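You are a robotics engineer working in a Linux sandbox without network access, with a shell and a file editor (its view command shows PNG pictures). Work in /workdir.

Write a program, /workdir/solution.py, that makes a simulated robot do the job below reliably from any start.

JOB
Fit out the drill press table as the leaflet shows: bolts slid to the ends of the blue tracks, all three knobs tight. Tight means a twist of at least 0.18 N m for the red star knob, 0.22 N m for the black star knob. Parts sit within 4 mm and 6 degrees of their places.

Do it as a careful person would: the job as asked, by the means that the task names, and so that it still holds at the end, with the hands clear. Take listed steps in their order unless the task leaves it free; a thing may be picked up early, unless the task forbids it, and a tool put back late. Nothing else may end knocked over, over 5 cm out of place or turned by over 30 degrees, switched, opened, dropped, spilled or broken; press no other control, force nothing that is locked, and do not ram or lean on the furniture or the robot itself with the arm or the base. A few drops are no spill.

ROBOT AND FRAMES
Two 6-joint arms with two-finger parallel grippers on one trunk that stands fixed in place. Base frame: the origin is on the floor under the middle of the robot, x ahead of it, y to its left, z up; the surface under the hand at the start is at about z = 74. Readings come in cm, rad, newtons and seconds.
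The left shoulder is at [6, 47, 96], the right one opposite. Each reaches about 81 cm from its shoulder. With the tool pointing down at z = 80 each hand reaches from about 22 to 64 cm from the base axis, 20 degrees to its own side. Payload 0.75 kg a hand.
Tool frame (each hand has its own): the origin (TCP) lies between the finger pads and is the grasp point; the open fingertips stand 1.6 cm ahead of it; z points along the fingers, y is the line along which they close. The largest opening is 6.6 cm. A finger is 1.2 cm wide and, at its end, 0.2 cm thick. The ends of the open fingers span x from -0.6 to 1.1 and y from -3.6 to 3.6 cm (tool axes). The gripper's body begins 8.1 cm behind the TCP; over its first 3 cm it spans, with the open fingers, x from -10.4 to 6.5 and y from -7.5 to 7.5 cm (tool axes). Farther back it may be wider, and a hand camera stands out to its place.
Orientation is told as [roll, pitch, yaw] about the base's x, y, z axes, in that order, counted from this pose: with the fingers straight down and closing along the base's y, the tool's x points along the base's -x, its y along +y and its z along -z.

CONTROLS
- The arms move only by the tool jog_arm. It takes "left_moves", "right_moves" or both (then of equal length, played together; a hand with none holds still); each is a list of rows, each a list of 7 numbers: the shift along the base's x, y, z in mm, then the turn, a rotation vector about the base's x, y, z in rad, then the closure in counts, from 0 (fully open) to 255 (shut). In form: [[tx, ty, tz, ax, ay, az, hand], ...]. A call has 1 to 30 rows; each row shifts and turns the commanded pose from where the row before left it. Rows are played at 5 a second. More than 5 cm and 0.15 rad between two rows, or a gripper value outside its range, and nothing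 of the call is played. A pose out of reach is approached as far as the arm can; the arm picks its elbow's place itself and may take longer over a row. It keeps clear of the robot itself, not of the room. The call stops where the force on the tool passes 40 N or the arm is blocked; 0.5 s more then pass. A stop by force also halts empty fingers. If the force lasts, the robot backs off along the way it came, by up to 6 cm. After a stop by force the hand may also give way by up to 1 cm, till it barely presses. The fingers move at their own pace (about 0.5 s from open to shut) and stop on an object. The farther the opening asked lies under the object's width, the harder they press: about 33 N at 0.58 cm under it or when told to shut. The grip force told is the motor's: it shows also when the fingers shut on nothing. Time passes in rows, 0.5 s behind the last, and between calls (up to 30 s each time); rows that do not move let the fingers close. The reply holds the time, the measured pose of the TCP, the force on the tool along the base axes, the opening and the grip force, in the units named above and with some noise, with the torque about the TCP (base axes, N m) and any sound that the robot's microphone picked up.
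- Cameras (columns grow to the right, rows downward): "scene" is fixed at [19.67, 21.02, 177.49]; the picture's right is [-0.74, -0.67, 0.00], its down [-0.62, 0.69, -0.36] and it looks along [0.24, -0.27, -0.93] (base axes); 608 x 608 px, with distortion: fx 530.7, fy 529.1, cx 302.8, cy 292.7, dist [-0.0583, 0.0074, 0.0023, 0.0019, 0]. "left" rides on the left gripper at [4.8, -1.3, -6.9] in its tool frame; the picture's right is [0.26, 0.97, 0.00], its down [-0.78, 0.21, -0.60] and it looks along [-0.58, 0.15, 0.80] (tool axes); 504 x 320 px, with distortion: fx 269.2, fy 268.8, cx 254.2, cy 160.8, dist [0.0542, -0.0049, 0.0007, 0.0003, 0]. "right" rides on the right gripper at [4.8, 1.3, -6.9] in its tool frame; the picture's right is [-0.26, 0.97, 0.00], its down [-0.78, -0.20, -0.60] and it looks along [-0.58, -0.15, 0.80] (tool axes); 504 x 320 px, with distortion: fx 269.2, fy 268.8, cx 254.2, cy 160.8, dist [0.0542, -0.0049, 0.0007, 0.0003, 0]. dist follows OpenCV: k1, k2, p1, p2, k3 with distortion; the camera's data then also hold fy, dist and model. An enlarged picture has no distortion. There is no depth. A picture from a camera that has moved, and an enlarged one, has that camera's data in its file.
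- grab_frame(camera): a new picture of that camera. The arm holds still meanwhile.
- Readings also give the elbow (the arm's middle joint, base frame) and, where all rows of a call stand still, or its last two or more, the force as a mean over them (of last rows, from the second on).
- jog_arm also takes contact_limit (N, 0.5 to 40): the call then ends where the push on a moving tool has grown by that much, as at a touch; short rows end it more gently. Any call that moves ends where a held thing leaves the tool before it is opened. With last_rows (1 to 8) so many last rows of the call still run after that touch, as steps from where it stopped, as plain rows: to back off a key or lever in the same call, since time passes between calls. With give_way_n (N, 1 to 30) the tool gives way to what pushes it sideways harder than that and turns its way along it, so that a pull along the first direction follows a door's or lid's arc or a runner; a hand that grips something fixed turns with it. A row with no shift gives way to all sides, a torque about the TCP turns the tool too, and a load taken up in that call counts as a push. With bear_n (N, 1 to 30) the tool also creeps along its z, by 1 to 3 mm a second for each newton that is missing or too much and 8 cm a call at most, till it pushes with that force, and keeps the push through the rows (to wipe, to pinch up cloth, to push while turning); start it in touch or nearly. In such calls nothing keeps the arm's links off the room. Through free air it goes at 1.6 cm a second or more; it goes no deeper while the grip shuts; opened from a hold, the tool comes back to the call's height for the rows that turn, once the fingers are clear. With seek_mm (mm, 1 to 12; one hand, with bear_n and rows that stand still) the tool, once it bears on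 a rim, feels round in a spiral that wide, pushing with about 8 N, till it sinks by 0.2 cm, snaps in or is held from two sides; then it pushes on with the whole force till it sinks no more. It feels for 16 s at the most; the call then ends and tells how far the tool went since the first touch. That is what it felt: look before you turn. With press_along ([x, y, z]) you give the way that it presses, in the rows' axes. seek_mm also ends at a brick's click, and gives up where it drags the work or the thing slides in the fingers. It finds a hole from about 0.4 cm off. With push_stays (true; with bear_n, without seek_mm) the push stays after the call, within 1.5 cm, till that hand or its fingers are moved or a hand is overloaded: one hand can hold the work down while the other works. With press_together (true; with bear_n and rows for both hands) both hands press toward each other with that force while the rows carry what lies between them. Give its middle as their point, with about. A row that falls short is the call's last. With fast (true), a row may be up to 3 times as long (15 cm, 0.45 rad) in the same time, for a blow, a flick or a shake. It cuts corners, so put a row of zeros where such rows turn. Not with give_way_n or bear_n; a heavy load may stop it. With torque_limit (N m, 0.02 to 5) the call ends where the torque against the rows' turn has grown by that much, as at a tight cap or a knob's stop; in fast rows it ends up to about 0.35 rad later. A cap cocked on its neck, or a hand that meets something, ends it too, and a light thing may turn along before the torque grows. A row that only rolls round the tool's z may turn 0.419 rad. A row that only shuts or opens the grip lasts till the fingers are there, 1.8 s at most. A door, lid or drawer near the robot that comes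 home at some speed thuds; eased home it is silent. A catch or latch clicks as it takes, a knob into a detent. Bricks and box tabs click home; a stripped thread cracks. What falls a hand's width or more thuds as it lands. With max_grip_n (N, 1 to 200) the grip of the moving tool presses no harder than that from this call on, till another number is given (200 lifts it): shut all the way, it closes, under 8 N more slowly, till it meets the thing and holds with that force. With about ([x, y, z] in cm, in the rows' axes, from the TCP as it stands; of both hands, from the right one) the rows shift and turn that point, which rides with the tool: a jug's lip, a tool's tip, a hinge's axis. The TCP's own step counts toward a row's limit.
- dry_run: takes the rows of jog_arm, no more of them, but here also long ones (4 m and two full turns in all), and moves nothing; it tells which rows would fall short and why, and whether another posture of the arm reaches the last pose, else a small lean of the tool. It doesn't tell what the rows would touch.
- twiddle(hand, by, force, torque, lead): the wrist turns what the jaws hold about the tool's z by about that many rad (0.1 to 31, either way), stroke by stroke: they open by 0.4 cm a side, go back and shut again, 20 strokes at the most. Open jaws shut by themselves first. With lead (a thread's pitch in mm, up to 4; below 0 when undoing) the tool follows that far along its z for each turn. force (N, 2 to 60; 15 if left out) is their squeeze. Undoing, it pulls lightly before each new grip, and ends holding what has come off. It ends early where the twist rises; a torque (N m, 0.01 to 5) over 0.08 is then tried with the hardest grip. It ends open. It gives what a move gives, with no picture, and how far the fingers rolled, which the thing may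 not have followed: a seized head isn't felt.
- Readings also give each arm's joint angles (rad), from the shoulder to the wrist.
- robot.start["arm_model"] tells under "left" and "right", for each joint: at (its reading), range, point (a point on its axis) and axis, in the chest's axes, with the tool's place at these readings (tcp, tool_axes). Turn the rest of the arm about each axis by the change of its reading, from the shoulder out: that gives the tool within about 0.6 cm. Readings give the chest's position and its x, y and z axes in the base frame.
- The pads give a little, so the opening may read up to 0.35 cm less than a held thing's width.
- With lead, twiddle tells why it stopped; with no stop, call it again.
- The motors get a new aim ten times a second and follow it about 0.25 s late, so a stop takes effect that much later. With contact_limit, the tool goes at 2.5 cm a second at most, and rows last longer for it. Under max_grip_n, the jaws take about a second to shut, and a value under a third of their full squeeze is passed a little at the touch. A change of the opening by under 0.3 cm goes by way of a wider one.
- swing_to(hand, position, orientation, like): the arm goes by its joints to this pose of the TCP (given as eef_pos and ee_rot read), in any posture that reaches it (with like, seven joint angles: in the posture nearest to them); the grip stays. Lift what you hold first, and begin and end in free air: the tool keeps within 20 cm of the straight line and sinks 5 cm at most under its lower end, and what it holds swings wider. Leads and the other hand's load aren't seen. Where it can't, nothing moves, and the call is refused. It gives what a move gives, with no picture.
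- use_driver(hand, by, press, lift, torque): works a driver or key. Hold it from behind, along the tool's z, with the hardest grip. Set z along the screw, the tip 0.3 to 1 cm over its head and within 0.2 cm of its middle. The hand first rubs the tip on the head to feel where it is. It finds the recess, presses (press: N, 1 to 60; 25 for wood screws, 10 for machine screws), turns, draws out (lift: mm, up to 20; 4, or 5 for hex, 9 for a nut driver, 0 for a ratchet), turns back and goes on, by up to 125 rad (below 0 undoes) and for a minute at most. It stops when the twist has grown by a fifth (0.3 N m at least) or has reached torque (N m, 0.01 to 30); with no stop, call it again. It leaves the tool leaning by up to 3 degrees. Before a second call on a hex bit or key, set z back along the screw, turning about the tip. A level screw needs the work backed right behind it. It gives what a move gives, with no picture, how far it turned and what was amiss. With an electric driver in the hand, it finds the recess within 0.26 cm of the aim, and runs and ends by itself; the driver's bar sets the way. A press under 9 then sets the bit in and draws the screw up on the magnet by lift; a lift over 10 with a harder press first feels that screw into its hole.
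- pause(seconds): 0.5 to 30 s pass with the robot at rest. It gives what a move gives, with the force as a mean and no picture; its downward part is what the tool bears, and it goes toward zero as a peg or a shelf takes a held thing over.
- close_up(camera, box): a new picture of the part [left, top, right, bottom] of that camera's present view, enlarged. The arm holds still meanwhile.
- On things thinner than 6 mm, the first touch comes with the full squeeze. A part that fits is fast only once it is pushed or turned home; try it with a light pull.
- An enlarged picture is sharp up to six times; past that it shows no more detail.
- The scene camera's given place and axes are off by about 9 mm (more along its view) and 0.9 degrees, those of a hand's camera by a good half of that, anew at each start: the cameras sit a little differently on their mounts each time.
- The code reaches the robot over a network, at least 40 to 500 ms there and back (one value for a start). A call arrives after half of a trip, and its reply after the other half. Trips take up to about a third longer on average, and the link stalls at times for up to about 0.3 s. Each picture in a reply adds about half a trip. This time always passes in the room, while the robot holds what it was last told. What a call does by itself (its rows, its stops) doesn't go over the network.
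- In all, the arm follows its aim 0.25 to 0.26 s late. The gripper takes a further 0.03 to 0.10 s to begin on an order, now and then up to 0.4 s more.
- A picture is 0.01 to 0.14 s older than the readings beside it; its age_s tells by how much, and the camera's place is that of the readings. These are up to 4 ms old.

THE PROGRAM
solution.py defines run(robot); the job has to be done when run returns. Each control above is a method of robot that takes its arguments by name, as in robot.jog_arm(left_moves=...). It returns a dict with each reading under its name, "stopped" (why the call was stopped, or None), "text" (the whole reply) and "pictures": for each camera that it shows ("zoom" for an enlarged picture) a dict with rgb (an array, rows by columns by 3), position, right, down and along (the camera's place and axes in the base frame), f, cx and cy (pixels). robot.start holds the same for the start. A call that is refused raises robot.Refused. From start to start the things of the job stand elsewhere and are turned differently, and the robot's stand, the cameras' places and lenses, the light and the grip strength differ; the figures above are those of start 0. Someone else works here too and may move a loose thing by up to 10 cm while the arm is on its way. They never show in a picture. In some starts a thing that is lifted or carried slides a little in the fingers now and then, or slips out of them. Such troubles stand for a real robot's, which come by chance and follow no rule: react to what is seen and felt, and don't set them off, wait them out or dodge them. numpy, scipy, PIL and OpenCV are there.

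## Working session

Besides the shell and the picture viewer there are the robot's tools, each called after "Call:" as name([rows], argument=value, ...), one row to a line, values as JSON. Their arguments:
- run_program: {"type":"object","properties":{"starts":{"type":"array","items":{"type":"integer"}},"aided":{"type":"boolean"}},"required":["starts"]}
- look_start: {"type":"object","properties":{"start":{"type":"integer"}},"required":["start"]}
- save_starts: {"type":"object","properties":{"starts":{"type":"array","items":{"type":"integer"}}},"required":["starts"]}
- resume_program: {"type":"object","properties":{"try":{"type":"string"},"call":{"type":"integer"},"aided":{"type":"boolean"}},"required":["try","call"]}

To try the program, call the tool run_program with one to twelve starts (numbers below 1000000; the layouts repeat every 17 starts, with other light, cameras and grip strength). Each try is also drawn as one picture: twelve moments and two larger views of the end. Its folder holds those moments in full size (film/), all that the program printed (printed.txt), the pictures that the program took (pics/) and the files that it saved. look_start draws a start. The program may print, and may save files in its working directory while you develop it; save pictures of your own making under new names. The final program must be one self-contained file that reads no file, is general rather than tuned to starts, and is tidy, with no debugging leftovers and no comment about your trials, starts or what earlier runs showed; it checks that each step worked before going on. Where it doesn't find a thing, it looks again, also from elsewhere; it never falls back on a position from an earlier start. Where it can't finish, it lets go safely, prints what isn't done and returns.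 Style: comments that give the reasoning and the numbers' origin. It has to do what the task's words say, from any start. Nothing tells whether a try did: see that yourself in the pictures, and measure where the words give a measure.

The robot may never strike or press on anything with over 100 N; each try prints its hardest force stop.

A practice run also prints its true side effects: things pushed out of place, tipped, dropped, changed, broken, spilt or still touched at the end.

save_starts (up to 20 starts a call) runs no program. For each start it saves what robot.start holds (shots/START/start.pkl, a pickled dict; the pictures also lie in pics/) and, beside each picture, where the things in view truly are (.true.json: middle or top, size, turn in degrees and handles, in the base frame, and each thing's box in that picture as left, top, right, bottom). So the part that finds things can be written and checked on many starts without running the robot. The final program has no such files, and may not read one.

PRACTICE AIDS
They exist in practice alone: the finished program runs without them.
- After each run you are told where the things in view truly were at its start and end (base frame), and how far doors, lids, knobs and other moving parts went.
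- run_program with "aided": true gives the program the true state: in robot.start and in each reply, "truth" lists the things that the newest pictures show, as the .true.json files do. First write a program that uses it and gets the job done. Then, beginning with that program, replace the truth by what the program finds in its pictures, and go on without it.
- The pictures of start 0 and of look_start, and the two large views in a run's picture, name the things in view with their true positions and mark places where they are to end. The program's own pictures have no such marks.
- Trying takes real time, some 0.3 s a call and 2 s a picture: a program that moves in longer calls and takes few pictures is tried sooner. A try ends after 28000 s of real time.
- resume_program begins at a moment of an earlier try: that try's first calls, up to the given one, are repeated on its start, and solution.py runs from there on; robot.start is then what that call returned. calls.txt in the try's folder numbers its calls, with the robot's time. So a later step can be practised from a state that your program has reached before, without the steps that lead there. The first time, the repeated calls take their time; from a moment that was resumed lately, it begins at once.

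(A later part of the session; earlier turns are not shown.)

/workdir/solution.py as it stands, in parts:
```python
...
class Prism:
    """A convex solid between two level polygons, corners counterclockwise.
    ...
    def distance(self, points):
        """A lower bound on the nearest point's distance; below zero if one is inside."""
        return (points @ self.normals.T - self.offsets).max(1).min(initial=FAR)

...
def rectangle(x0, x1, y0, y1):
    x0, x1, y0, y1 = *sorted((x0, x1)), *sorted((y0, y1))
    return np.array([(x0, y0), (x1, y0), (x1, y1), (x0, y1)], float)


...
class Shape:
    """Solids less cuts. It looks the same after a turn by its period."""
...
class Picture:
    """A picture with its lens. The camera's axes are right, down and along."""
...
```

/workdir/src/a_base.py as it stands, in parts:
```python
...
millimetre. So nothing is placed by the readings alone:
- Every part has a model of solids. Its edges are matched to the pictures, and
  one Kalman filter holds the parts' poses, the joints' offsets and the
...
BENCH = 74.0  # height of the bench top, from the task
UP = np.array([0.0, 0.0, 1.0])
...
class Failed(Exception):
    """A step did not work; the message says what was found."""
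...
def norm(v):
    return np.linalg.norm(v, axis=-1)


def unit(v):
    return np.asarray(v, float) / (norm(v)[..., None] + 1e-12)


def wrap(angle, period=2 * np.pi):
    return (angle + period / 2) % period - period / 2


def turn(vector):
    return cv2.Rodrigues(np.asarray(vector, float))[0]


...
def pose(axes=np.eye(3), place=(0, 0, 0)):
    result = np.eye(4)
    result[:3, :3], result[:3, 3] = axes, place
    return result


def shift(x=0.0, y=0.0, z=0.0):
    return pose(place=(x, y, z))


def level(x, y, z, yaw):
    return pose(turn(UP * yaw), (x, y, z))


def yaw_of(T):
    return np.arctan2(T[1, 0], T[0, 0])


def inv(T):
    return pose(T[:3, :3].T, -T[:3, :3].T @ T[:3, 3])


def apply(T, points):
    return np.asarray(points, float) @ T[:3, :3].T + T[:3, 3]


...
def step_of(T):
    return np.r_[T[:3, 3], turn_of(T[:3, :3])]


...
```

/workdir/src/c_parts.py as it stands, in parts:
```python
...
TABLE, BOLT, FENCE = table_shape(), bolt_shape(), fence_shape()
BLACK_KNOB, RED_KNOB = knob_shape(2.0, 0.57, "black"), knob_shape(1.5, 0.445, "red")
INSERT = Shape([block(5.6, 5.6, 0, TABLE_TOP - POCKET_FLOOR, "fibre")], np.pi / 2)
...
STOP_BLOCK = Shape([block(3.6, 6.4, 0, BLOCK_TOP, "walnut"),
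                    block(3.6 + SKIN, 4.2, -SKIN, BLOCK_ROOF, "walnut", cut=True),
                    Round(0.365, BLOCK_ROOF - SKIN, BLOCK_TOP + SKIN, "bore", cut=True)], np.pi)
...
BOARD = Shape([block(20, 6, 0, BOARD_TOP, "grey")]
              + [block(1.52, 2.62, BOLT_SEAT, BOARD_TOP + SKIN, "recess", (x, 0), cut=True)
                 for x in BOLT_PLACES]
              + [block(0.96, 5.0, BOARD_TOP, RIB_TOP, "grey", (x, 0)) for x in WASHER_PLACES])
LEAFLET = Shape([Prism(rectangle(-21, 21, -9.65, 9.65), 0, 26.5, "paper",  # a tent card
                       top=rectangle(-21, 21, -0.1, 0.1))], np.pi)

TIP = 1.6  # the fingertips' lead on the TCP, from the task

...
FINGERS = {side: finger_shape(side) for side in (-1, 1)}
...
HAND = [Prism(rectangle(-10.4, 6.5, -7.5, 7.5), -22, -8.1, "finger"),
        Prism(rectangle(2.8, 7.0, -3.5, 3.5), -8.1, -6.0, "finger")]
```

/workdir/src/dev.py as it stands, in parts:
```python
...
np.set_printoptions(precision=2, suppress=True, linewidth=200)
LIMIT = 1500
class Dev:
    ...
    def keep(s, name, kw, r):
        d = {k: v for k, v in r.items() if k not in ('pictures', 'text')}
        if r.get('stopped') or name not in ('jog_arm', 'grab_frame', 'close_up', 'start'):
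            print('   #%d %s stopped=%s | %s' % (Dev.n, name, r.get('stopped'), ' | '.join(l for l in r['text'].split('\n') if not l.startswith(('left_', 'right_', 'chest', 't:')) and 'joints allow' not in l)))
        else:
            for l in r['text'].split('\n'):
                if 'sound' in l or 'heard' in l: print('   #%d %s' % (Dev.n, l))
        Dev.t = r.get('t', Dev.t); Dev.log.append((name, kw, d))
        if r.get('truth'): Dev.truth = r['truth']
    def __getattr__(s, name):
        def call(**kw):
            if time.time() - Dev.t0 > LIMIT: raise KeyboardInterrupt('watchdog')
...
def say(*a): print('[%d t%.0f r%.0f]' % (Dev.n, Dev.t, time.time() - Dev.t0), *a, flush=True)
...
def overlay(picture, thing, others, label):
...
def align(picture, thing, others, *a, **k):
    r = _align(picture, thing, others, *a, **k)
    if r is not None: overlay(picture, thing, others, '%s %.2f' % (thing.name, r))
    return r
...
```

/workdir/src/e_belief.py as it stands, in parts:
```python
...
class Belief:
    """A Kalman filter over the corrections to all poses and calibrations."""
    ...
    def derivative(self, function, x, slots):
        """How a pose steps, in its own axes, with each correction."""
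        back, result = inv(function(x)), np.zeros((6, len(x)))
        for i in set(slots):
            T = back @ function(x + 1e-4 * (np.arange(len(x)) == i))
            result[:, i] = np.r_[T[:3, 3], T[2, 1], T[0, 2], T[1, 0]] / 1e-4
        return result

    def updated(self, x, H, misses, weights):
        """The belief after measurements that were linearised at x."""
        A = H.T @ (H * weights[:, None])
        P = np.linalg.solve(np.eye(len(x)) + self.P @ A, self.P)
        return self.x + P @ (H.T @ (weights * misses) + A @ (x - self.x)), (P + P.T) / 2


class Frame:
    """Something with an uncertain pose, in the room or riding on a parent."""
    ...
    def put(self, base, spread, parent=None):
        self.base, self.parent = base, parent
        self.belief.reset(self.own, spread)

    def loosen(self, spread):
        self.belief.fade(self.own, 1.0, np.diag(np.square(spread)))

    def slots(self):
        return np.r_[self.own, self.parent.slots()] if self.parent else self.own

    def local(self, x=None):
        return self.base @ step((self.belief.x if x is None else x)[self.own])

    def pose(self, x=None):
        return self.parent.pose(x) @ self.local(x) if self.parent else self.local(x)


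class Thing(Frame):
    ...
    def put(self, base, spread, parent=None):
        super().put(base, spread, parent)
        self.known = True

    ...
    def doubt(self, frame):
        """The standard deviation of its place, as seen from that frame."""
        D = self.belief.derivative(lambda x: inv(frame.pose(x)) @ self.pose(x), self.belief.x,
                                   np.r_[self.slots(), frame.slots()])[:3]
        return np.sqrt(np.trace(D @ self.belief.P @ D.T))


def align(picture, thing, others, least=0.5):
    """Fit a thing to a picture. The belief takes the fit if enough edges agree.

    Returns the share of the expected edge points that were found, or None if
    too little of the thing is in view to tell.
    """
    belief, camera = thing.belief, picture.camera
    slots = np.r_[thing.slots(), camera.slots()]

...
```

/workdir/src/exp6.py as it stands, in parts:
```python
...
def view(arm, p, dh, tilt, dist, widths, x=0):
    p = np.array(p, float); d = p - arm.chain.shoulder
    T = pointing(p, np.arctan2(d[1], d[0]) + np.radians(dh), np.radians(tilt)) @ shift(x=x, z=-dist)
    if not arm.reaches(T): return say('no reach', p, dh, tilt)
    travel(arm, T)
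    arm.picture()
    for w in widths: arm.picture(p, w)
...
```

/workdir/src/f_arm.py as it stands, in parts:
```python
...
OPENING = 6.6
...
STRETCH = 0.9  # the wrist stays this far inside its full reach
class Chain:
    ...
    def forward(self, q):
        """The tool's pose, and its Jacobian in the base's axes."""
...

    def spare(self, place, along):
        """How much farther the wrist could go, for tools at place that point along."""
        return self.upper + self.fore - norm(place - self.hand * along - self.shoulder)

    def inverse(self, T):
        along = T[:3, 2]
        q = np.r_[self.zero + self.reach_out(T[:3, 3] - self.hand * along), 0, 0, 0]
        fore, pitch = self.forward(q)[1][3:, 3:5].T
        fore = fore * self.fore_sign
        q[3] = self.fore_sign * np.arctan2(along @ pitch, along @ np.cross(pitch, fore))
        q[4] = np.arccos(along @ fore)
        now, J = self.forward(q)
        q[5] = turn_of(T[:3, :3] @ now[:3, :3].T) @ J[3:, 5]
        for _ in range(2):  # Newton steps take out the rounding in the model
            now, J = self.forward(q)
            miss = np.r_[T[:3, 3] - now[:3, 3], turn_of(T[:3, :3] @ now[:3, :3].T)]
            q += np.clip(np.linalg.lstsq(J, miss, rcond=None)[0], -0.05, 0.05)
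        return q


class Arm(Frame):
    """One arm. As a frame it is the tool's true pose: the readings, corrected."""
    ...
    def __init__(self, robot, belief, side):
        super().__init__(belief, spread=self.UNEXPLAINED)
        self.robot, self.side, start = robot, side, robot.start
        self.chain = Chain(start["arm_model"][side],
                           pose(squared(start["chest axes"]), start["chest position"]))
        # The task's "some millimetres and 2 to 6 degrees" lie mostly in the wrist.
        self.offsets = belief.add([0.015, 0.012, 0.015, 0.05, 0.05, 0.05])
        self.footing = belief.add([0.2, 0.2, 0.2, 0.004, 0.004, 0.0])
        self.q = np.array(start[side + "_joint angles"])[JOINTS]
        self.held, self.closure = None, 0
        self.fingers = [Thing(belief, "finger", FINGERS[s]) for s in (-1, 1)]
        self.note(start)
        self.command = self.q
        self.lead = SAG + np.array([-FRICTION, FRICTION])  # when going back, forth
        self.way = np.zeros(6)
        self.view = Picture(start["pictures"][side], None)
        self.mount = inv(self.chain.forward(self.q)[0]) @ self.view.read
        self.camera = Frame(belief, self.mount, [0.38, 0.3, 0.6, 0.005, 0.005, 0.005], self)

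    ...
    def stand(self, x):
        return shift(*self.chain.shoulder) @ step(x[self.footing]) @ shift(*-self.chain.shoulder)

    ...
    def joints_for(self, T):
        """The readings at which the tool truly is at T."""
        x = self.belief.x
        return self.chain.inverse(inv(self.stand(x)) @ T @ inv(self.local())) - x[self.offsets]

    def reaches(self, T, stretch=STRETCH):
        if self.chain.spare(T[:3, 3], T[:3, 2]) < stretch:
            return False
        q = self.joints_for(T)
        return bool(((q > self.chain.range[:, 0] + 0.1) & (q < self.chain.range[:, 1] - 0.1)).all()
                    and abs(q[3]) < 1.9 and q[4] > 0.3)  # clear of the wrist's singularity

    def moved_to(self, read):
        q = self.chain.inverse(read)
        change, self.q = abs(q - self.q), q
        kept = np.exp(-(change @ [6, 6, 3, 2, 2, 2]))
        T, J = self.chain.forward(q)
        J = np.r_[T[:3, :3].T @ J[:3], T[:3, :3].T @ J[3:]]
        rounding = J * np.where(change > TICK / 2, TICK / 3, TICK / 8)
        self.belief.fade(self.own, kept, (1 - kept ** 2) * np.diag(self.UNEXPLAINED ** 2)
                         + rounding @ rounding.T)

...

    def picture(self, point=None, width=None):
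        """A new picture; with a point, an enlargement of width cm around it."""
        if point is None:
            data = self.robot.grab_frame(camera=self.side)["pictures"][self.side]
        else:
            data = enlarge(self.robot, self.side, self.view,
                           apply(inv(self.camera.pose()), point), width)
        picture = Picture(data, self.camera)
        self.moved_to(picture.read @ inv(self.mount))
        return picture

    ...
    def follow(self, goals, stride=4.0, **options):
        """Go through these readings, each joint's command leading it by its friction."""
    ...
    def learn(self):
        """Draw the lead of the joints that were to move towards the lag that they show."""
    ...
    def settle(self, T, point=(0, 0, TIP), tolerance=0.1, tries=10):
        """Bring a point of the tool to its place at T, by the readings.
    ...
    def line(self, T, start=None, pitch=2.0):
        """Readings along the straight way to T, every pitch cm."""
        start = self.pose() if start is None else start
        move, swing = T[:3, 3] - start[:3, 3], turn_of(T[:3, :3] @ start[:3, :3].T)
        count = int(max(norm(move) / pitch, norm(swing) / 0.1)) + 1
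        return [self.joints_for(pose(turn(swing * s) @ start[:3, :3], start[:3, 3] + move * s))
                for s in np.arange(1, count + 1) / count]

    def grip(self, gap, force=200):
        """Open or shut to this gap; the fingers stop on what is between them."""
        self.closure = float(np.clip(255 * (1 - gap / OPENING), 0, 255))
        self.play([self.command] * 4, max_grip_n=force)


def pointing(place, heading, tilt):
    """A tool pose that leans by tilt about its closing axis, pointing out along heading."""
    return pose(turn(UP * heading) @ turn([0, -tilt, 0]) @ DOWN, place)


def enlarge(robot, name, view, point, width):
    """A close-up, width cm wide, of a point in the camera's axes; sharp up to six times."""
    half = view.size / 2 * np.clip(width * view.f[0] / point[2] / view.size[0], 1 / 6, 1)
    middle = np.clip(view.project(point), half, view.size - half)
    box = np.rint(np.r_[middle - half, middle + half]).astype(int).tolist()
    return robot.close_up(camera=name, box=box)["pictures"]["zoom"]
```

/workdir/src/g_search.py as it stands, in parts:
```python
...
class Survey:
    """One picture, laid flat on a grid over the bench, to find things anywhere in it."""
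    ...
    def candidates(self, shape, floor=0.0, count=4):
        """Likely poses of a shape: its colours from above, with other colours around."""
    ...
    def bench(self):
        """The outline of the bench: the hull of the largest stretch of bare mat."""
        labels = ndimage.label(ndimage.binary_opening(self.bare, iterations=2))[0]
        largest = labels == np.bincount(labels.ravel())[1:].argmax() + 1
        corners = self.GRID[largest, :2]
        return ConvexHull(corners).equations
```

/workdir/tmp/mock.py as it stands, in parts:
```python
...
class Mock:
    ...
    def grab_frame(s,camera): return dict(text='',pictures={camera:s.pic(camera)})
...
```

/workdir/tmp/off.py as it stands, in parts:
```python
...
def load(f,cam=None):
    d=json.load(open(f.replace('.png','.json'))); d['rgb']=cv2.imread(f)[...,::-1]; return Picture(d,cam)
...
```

View /workdir/tmp/a.png

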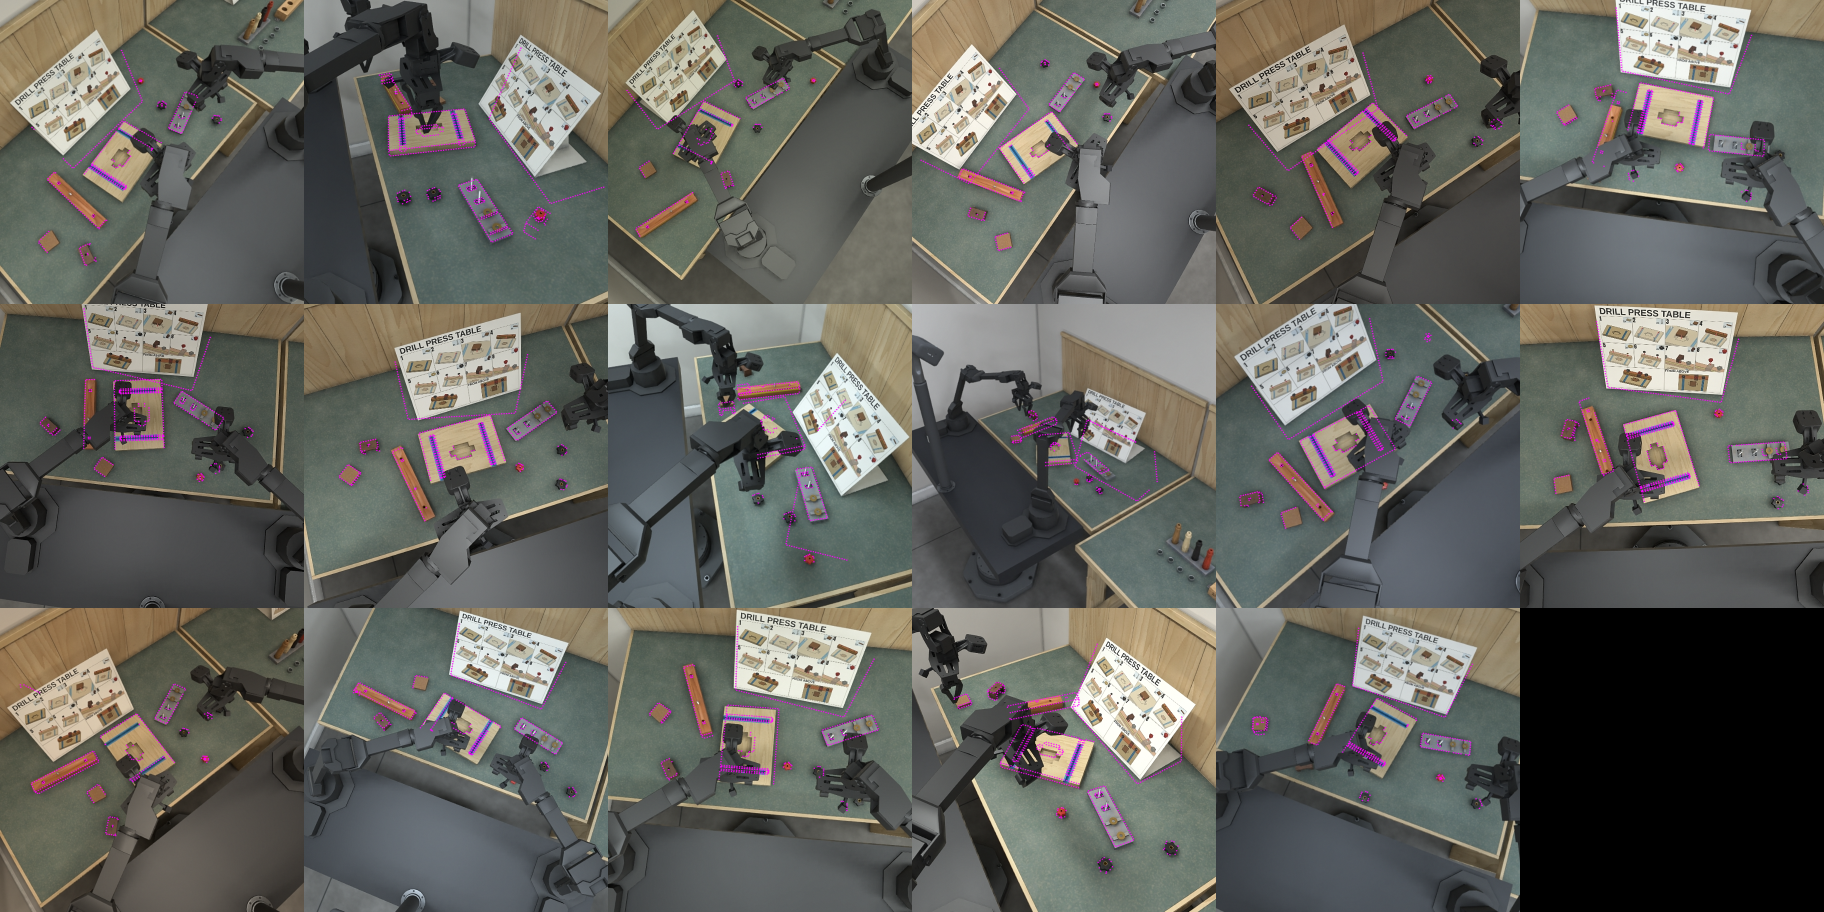

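```bash
cd /workdir && python3 - <<'E'
s=open('src/c_parts.py').read()
a=s.index('LEAFLET ='); b=s.index('TIP = 1.6')
s=s[:a]+'''LEAFLET = Shape([Prism(rectangle(-21, 21, -9.65, -9.45), 0, 26.5, "paper",  # its front leans back
                       top=rectangle(-21, 21, -0.1, 0.1))])

'''+s[b:]
open('src/c_parts.py','w').write(s)

s=open('src/a_base.py').read()
s=s.replace('''def yaw_of(T):''','''def spread_over(T, shifts):
    """Copies of a pose, moved in the room by each of the shifts."""
    result = np.tile(T, (len(shifts), 1, 1))
    result[:, :3, 3] += shifts
    return result


def yaw_of(T):''')
open('src/a_base.py','w').write(s)

s=open('src/e_belief.py').read()
s=s.replace('''def align(picture''','''def sight(picture, thing, T):
    """Take in that a search found the thing at T, to about 6 mm across the line of sight."""
    belief, camera = thing.belief, picture.camera
    D = belief.derivative(lambda x: inv(camera.pose(x)) @ thing.pose(x), belief.x,
                          np.r_[thing.slots(), camera.slots()])
    miss = step_of(inv(thing.pose()) @ T)
    ray = unit(apply(inv(thing.pose()), camera.pose()[:3, 3]))
    across = np.eye(3) - np.outer(ray, ray)
    belief.x, belief.P = belief.updated(
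        belief.x, np.r_[across @ D[:3], D[5:]],
        np.r_[across @ miss[:3], wrap(miss[5], thing.shape.period)],
        1 / np.array([0.6, 0.6, 0.6, 0.8 / thing.shape.radius]) ** 2)


def align(picture''')
open('src/e_belief.py','w').write(s)

s=open('src/f_arm.py').read()
a=s.index('    def spare(self'); b=s.index('    def inverse(self')
s=s[:a]+'''    def spare(self, T):
        """How much farther out the wrist could go, for each of the tool poses T."""
        wrist = T[..., :3, 3] - self.hand * T[..., :3, 2]
        return self.upper + self.fore - norm(wrist - self.shoulder)

    def strain(self, T, margin=0.0):
        """A cost for each tool pose: for lean, stretch and twist; endless where out of reach."""
        along, spare = T[..., :3, 2], self.spare(T)
        out = T[..., :3, 3] - self.hand * along - self.shoulder
        far, out = norm(out), unit(out)
        side = unit(np.cross(UP, out))
        drop = np.arccos(np.clip((self.fore ** 2 + far ** 2 - self.upper ** 2)
                                 / (2 * self.fore * far), -1, 1))[..., None]
        fore = out * np.cos(drop) - np.cross(out, side) * np.sin(drop)
        bend = np.arccos(np.clip((fore * along).sum(-1), -1, 1))
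        roll = np.arctan2((along * side).sum(-1), (along * np.cross(side, fore)).sum(-1))
        facing = (T[..., :3, 1] * side).sum(-1)  # 1 with the camera on the shoulder's side
        cost = (6 * (1 + along[..., 2]) + 0.12 * np.maximum(0, 3 + margin - spare)
                + 0.1 * (1 - facing) ** 2 + 0.1 * roll ** 2 + np.maximum(0, 0.7 - bend))
        # The wrist is singular with the tool along the forearm.
        return np.where((spare > STRETCH + margin) & (far > 20) & (bend > 0.35) & (bend < 2.0)
                        & (abs(roll) < 1.8), cost, np.inf)

'''+s[b:]
a=s.index('    def reaches(self'); b=s.index('    def moved_to')
s=s[:a]+'''    def reaches(self, T):
        """Whether the joints get there with room to spare for their corrections."""
        q = self.joints_for(T)
        return bool(((q > self.chain.range[:, 0] + 0.2) & (q < self.chain.range[:, 1] - 0.2)).all())

    def drawn_in(self, T):
        """T, moved towards the shoulder as far as it takes to be in reach."""
        inward = unit((self.chain.shoulder - T[:3, 3]) * (1, 1, 0))
        tried = spread_over(T, np.outer(np.arange(0, 30, 0.2), inward))
        return tried[(self.chain.spare(tried) > 0.7 * STRETCH).argmax()]

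'''+s[b:]
s=s.replace('''    def picture(self, point=None, width=None):
        """A new picture; with a point, an enlargement of width cm around it."""''','''    def picture(self, point=None, size=None):
        """A new picture; with a point, an enlargement of size cm around it."""''').replace("apply(inv(self.camera.pose()), point), width)","apply(inv(self.camera.pose()), point), size)")
s=s.replace('''def enlarge(robot, name, view, point, width):
    """A close-up, width cm wide, of a point in the camera's axes; sharp up to six times."""
    half = view.size / 2 * np.clip(width * view.f[0] / point[2] / view.size[0], 1 / 6, 1)''','''def enlarge(robot, name, view, point, size):
    """A close-up, size cm high, of a point in the camera's axes; sharp up to six times."""
    half = view.size / 2 * np.clip(size * view.f[1] / point[2] / view.size[1], 1 / 6, 1)''')
s=s.replace("return [self.joints_for(pose(turn(swing * s) @ start[:3, :3], start[:3, 3] + move * s))\n                for s","return [self.joints_for(self.drawn_in(\n                    pose(turn(swing * s) @ start[:3, :3], start[:3, 3] + move * s)))\n                for s")
s=s.replace("self.held, self.closure = None, 0","self.held, self.closure, self.parked = None, 0, False")
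open('src/f_arm.py','w').write(s)
E
cat > src/h_cell.py <<'E'

# ---------------------------------------------------------------- the work place

# Spreads of a pose: along and about its own x, y and z.
RESTING = np.array([1, 1, 0.005, 0.0005, 0.0005, 0.15])  # per cm; it lies flat on its support
SEATED = np.array([0.15, 0.15, 0.1, 0.015, 0.015, 0.03])
LEANS = np.radians([0, 10, 18, 25, 31, 36])


class Part(Thing):
    """A thing that is carried, and the ways in which the fingers may hold it.

    The pads close on it over width, at height above its foot, bite cm behind
    the fingertips and side cm to the camera's side of the TCP.
    """

    def __init__(self, belief, name, shape, width, height, bite, headings, side=0.3,
                 opening=OPENING, upright=False):
        super().__init__(belief, name, shape)
        self.width, self.opening, self.upright = width, opening, upright
        self.pad, self.middle = np.array([side, 0, TIP - bite]), height * UP
        self.grips = np.array([pointing(self.middle, heading, lean) @ shift(*-self.pad)
                               for heading in np.radians(headings) for lean in LEANS])
        self.turns = np.array([level(0, 0, 0, a) for a in np.arange(0, 6.2, shape.period)])


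class Cell:
    """The robot and the things on its bench: looking, finding and moving about."""

    def __init__(self, robot):
        self.robot, self.belief = robot, Belief()
        self.arms = [Arm(robot, self.belief, side) for side in ("left", "right")]
        self.view = Picture(robot.start["pictures"]["scene"], None)
        self.camera = Frame(self.belief, self.view.read, [0.9, 0.9, 1.5, 0.016, 0.016, 0.016])
        self.things, self.outline = [], None

    def add(self, kind, *details, **more):
        self.things.append(kind(self.belief, *details, **more))
        return self.things[-1]

    # ---- looking

    def picture(self, point=None, size=None):
        """From the scene camera, like Arm.picture."""
        if point is None:
            return Picture(self.robot.grab_frame(camera="scene")["pictures"]["scene"], self.camera)
        return Picture(enlarge(self.robot, "scene", self.view,
                               apply(inv(self.camera.pose()), point), size), self.camera)

    def fit(self, picture, thing, least=0.45):
        """Align a thing; True if it is there, False if not, None if it is out of view."""
        share = align(picture, thing, self.things + [f for a in self.arms for f in a.fingers], least)
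        return None if share is None else bool(share >= least)

    def calibrate(self, arm):
        """Find the camera's mount from where the fingers show, open and nearly shut."""
        found = 0
        for gap in (OPENING, 2.5):
            arm.grip(gap)
            picture = arm.picture() if gap == OPENING else arm.picture(
                apply(arm.pose(), TIP / 2 * UP), 4.5)
            found += sum(bool(self.fit(picture, finger, 0.6)) for finger in arm.fingers * 2)
        arm.grip(OPENING)
        return found >= 5

    def confirm(self, eye, picture, thing, T, support=None):
        """Check by its edges that the thing lies at T, either way round."""
        belief, radius = self.belief, thing.shape.radius
        if radius * picture.f[0] < 30 * norm(T[:3, 3] - picture.camera.pose()[:3, 3]):
            picture = eye.picture(apply(T, thing.shape.high[2] / 2 * UP), 2 * radius + 6)
        scenery = self.things + [f for a in self.arms for f in a.fingers]
        before = belief.x.copy(), belief.P.copy(), thing.base, thing.parent, thing.known
        near = thing.known and norm(T[:3, 3] - thing.pose()[:3, 3]) < 2.5 * thing.doubt(
            picture.camera) and abs(wrap(yaw_of(T) - yaw_of(thing.pose()), np.pi)) < 0.2
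        tried = [(0.5, before)]
        for flip in (0, np.pi) if thing.shape.period > 4 else (0,):
            X = T @ level(0, 0, 0, flip)
            if not near or abs(wrap(yaw_of(X) - yaw_of(thing.pose()), thing.shape.period)) > 1:
                thing.put(inv(support.pose()) @ X if support else X, 4 * RESTING, support)
            sight(picture, thing, X)
            share = align(picture, thing, scenery, 0.0) or 0.0
            tried.append((share, (belief.x, belief.P, thing.base, thing.parent, True)))
            belief.x, belief.P = before[0].copy(), before[1].copy()
            thing.base, thing.parent, thing.known = before[2:]
        share, best = max(tried, key=lambda entry: entry[0])
        belief.x, belief.P, thing.base, thing.parent, thing.known = best
        return best is not before

    def search(self, eye, picture, things):
        """Look for these things all over a picture. Returns those that are still missing."""
        survey, missing = Survey(picture), []
        for thing in things:
            twins = [t.pose()[:2, 3] for t in self.things
                     if t is not thing and t.known and t.shape is thing.shape]
            if not any(self.confirm(eye, picture, thing, T)
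                       for T in survey.candidates(thing.shape)
                       if all(norm(T[:2, 3] - twin) > 3 for twin in twins)):
                missing.append(thing)
        if eye is self and self.outline is None:
            self.outline = [apply(inv(self.camera.pose()), p) for p in survey.bench()]
        return missing

    def find(self, things, needed=True):
        """Search from the scene camera, then with each hand over its half of the bench."""
        for arm in self.arms:
            self.park(arm)
        things = self.search(self, self.picture(), things)
        for arm, (out, swing) in itertools.product(
                self.arms, ((30, 0.2), (30, 0.9), (46, 0.8), (46, 0.3), (42, -0.2))):
            if things and needed:
                heading = -swing * np.sign(arm.chain.shoulder[1])
                place = apply(level(*arm.chain.shoulder[:2], BENCH + 24, heading), (out, 0, 0))
                self.travel(arm, pointing(place, heading, -0.15))
                things = self.search(arm, arm.picture(), things)
        if things and needed:
            raise Failed(f"the {things[0].name} is not to be seen")

    def spot(self, arm, thing, picture):
        """Fit a thing that lies free. Someone may have moved it: then it is searched for."""
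        thing.loosen(0.15 * RESTING)
        if thing.doubt(arm.camera) < 1.2 and self.fit(picture, thing, 0.55):
            return
        thing.loosen(0.7 * RESTING)
        if thing.doubt(arm.camera) < 1.5 and self.fit(picture, thing, 0.55):
            return
        if self.search(arm, picture, [thing]):
            thing.known = False
            raise Failed(f"the {thing.name} is not where it was")

    def visit(self, arm, thing):
        """Look at a thing from above, with the whole of it in view."""
        place = thing.pose()[:3, 3]
        heading = np.arctan2(*(place - arm.chain.shoulder)[1::-1])
        self.travel(arm, arm.drawn_in(pointing(place, heading, 0) @ shift(8, 0, -20)))
        self.spot(arm, thing, arm.picture())

    # ---- moving about

    def obstacles(self, *skipped):
        return np.concatenate([apply(t.pose(), t.shape.top) for t in self.things
                               if t.known and t not in skipped] + [np.zeros((0, 3))])

    @staticmethod
    def clearance(T, gap, points, load=None):
        """The room around the hand at T. The fingers, placed by sight, need 7 mm less."""
        points = apply(inv(T), points[norm(points - T[:3, 3]) < 30])
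        room = [solid.distance(points) for solid in HAND]
        room += [solid.distance(points - (0, side * gap / 2, 0)) + 0.7
                 for side in (-1, 1) for solid in FINGERS[side].solids]
        if load:
            room.append(load.shape.hull.distance(apply(inv(load.local()), points)))
        return min(*room, apply(T, HAND[0].corners)[:, 2].min() - BENCH)

    def park(self, arm):
        """Fold an arm at its own side, out of the way and out of the scene camera's view."""
        if not arm.parked:
            heading = 0.9 * np.sign(arm.chain.shoulder[1])
            place = apply(level(*arm.chain.shoulder[:2], BENCH + 26, heading), (26, 0, 0))
            if arm.parked is None:
                arm.swing(arm.joints_for(pointing(place, heading, 0)))
            else:
                self.travel(arm, pointing(place, heading, 0), alone=False)
            arm.parked = True

    def travel(self, arm, T, alone=True):
        """Go up, over and down to T, no higher than is needed to stay clear."""
        for other in self.arms:
            if alone and other is not arm:
                self.park(other)
        arm.parked, points, load = False, self.obstacles(arm.held), arm.held
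        hull = apply(load.local(), load.shape.hull.corners) if load else np.array([TIP * UP])
        for attempt in range(3):
            start = arm.pose()
            hang = max(-(hull @ X[2, :3]).min() for X in (start, T))
            # Loose parts stand up to 6 cm high, also where they are not known to be.
            for height, inward in itertools.product((7.5, 11, 15, 21), (0, 0.3, 0.6)):
                up, over = (arm.drawn_in(shift(z=max(0, BENCH + height + hang - X[2, 3])) @ X)
                            for X in (start, T))
                a, b = arm.joints_for(up), arm.joints_for(over)
                share = np.linspace(0, 1, int(abs(b - a).max() / 0.06) + 2)[:, None]
                across = a + (b - a) * share + np.sin(np.pi * share) * inward * np.array(
                    [0, -1, 1.3, 0, -0.3, 0])
                poses = [arm.pose(q=q) for q in across]
                if all(self.clearance(X, arm.gap, points, load) > min(
                        2.5, 0.9 + 0.3 * min(norm(X[:3, 3] - Y[:3, 3]) for Y in (up, over)))
                       and apply(X, hull)[:, 2].min() > BENCH + 6.5 for X in poses):
                    break
            else:
                raise Failed("there is no clear way for the hand")
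            if arm.follow(arm.line(up) + list(across[2::2]) + [b] + arm.line(T, over)):
                arm.learn()
                return
        raise Failed("the arm is blocked on its way")

E
python3 - <<'E'
s=open('/workdir/src/f_arm.py').read()
s=s.replace('''    def pose(self, x=None):
        x = self.belief.x if x is None else x
        return self.stand(x) @ self.chain.forward(self.q + x[self.offsets])[0] @ self.local(x)''','''    def pose(self, x=None, q=None):
        x, q = self.belief.x if x is None else x, self.q if q is None else q
        return self.stand(x) @ self.chain.forward(q + x[self.offsets])[0] @ self.local(x)''')
s=s.replace("self.held, self.closure, self.parked = None, 0, False","self.held, self.closure, self.parked = None, 0, None  # None: it has not yet moved")
open('/workdir/src/f_arm.py','w').write(s)
s=open('/workdir/src/g_search.py').read()
s=s.replace('''        corners = self.GRID[largest, :2]
        return ConvexHull(corners).equations''','''        places = self.GRID[largest]
        return places[ConvexHull(places[:, :2]).vertices] + BENCH * UP''')
open('/workdir/src/g_search.py','w').write(s)
E
cat > src/exp8.py <<'E'
def run(robot):
    c = Cell(robot)
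    names = [('table', TABLE), ('board', BOARD), ('fence', FENCE), ('insert', INSERT), ('block', STOP_BLOCK), ('black', BLACK_KNOB), ('black', BLACK_KNOB), ('red', RED_KNOB)]
    T = [c.add(Thing, *n) for n in names]; leaf = c.add(Thing, 'leaflet', LEAFLET)
    for a in c.arms: c.park(a)
    for a in c.arms: say('calibrated', c.calibrate(a), c.belief.x[a.camera.own] * 10)
    c.find([leaf], False); say('leaflet', leaf.known and (leaf.pose()[:3, 3], np.degrees(yaw_of(leaf.pose()))))
    c.find(T)
    def report():
        out = []
        for t in T:
            P = t.pose(); tr = [x for x in TRUTH.values() if t.name in x['name'] and 'leaf' not in x['name']]
            if not tr: continue
            x = min(tr, key=lambda x: norm(P[:2, 3] - x['centre'][:2]))
            out.append('%s %.1f/%.0f' % (t.name[:3], norm(P[:2, 3] - x['centre'][:2]), np.degrees(wrap(yaw_of(P) - np.radians(x['yaw']), t.shape.period))))
        say(*out)
    report()
    c.visit(c.arms[0], T[0]); report()
    c.visit(c.arms[1], T[1]); report()
    say('outline x', min(apply(c.camera.pose(), c.outline)[:, 0]))
    R = c.arms[1]; X = pointing((43, -8, 88), 0.8, 0.25); c.travel(R, X); rng = np.random.default_rng(0); out = []
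    for k in range(16):
        X = shift(*rng.normal(size=3) * 0.25) @ X; n = Dev.n
        ok = R.settle(X, tolerance=0.05, tries=12); out.append('%d%s' % (Dev.n - n, '' if ok else '!%.1f' % (10 * abs(R.miss(X, (0, 0, TIP))[:3]).max())))
    say('servo', *out, R.lead * 1e3)
E
python3 - <<'E'
s=open('/workdir/src/dev.py').read()
s=s.replace("        if r.get('truth'): Dev.truth = r['truth']","""        if r.get('truth'):
            Dev.truth = r['truth']
            for t in r['truth']: TRUTH[t['name'], tuple(t['centre'])] = t""").replace("LIMIT = 1500","LIMIT = 1500; TRUTH = {}")
s=s.replace("""        if r.get('stopped') or name not in ('jog_arm', 'grab_frame', 'close_up', 'start'):
            print('   #%d %s stopped=%s | %s' % (Dev.n, name, r.get('stopped'), ' | '""","""        if r.get('stopped') or name not in ('jog_arm', 'grab_frame', 'close_up', 'start', 'swing_to'):
            print('   #%d %s %s' % (Dev.n, name, ' | '""")
s=s.replace("    if r is not None: overlay(","    if r is not None and not os.environ.get('MOCK'): overlay(")
open('/workdir/src/dev.py','w').write(s)
E
./build.sh dev src/exp8.py && cd tmp/w && MOCK=1 timeout 500 python3 -c "
import sys; sys.path[:0]=['/workdir','/workdir/tmp']
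import solution,mock
solution.run(mock.Mock(7))" | tail -20
```

```text
[7 t5 r3] calibrated False [ 6.29  0.65  4.72 -0.02  0.04  0.04]
[12 t10 r5] calibrated False [-4.2  -0.13  7.8  -0.01 -0.02  0.06]
[13 t10 r11] leaflet (array([82.14, -9.54, 74.  ]), np.float64(-89.0375126204723))
Traceback (most recent call last):
  File "/workdir/solution.py", line 1270, in run
    try: main(Dev(robot))
         ~~~~^^^^^^^^^^^^
  File "/workdir/solution.py", line 1282, in run
    c.find(T)
    ~~~~~~^^^
  File "/workdir/solution.py", line 1134, in find
    raise Failed(f"the {things[0].name} is not to be seen")
solution.Failed: the red is not to be seen

[110 t62 r43] end; pictures 91 cpu 57
```

```bash
cd /workdir; ls; ls src tmp | head -80; wc -l src/*.py; cat build.sh
```

```text
__pycache__
build.sh
pics
runs
shots
solution.py
src
start0
tmp
src:
a_base.py
b_solid.py
c_parts.py
d_edges.py
dev.py
e_belief.py
exp6.py
exp7.py
exp8.py
f_arm.py
g_search.py
h_cell.py

tmp:
a.png
an1.py
an10.py
an2.py
an3.py
an4.py
an5.py
an6.py
an7.py
an8.py
an9.py
b.png
cal.pkl
det.py
fing.py
fing2.py
fing3.py
fit.py
fits.pkl
fits2.pkl
kin.py
lay.py
lib.py
mock.py
mont.py
off.py
parts.py
parts2.py
parts3.py
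rect.py
sets.pkl
t.py
vis0.py
vis1.py
w
  100 src/a_base.py
  149 src/b_solid.py
  106 src/c_parts.py
  155 src/d_edges.py
   62 src/dev.py
  147 src/e_belief.py
   65 src/exp6.py
   22 src/exp7.py
   25 src/exp8.py
  283 src/f_arm.py
   78 src/g_search.py
  194 src/h_cell.py
 1386 total
#!/bin/bash
# ./build.sh            final program
# ./build.sh dev [main] development build (log, overlays, watchdog), optionally with another run()
cd /workdir
cat src/[a-z]_*.py > solution.py
if [ "$1" = dev ]; then cat src/dev.py $2 >> solution.py; echo 'run = guarded(run)' >> solution.py; fi
cat src/[a-z]_*.py > tmp/lib.py
python3 -m py_compile solution.py
```

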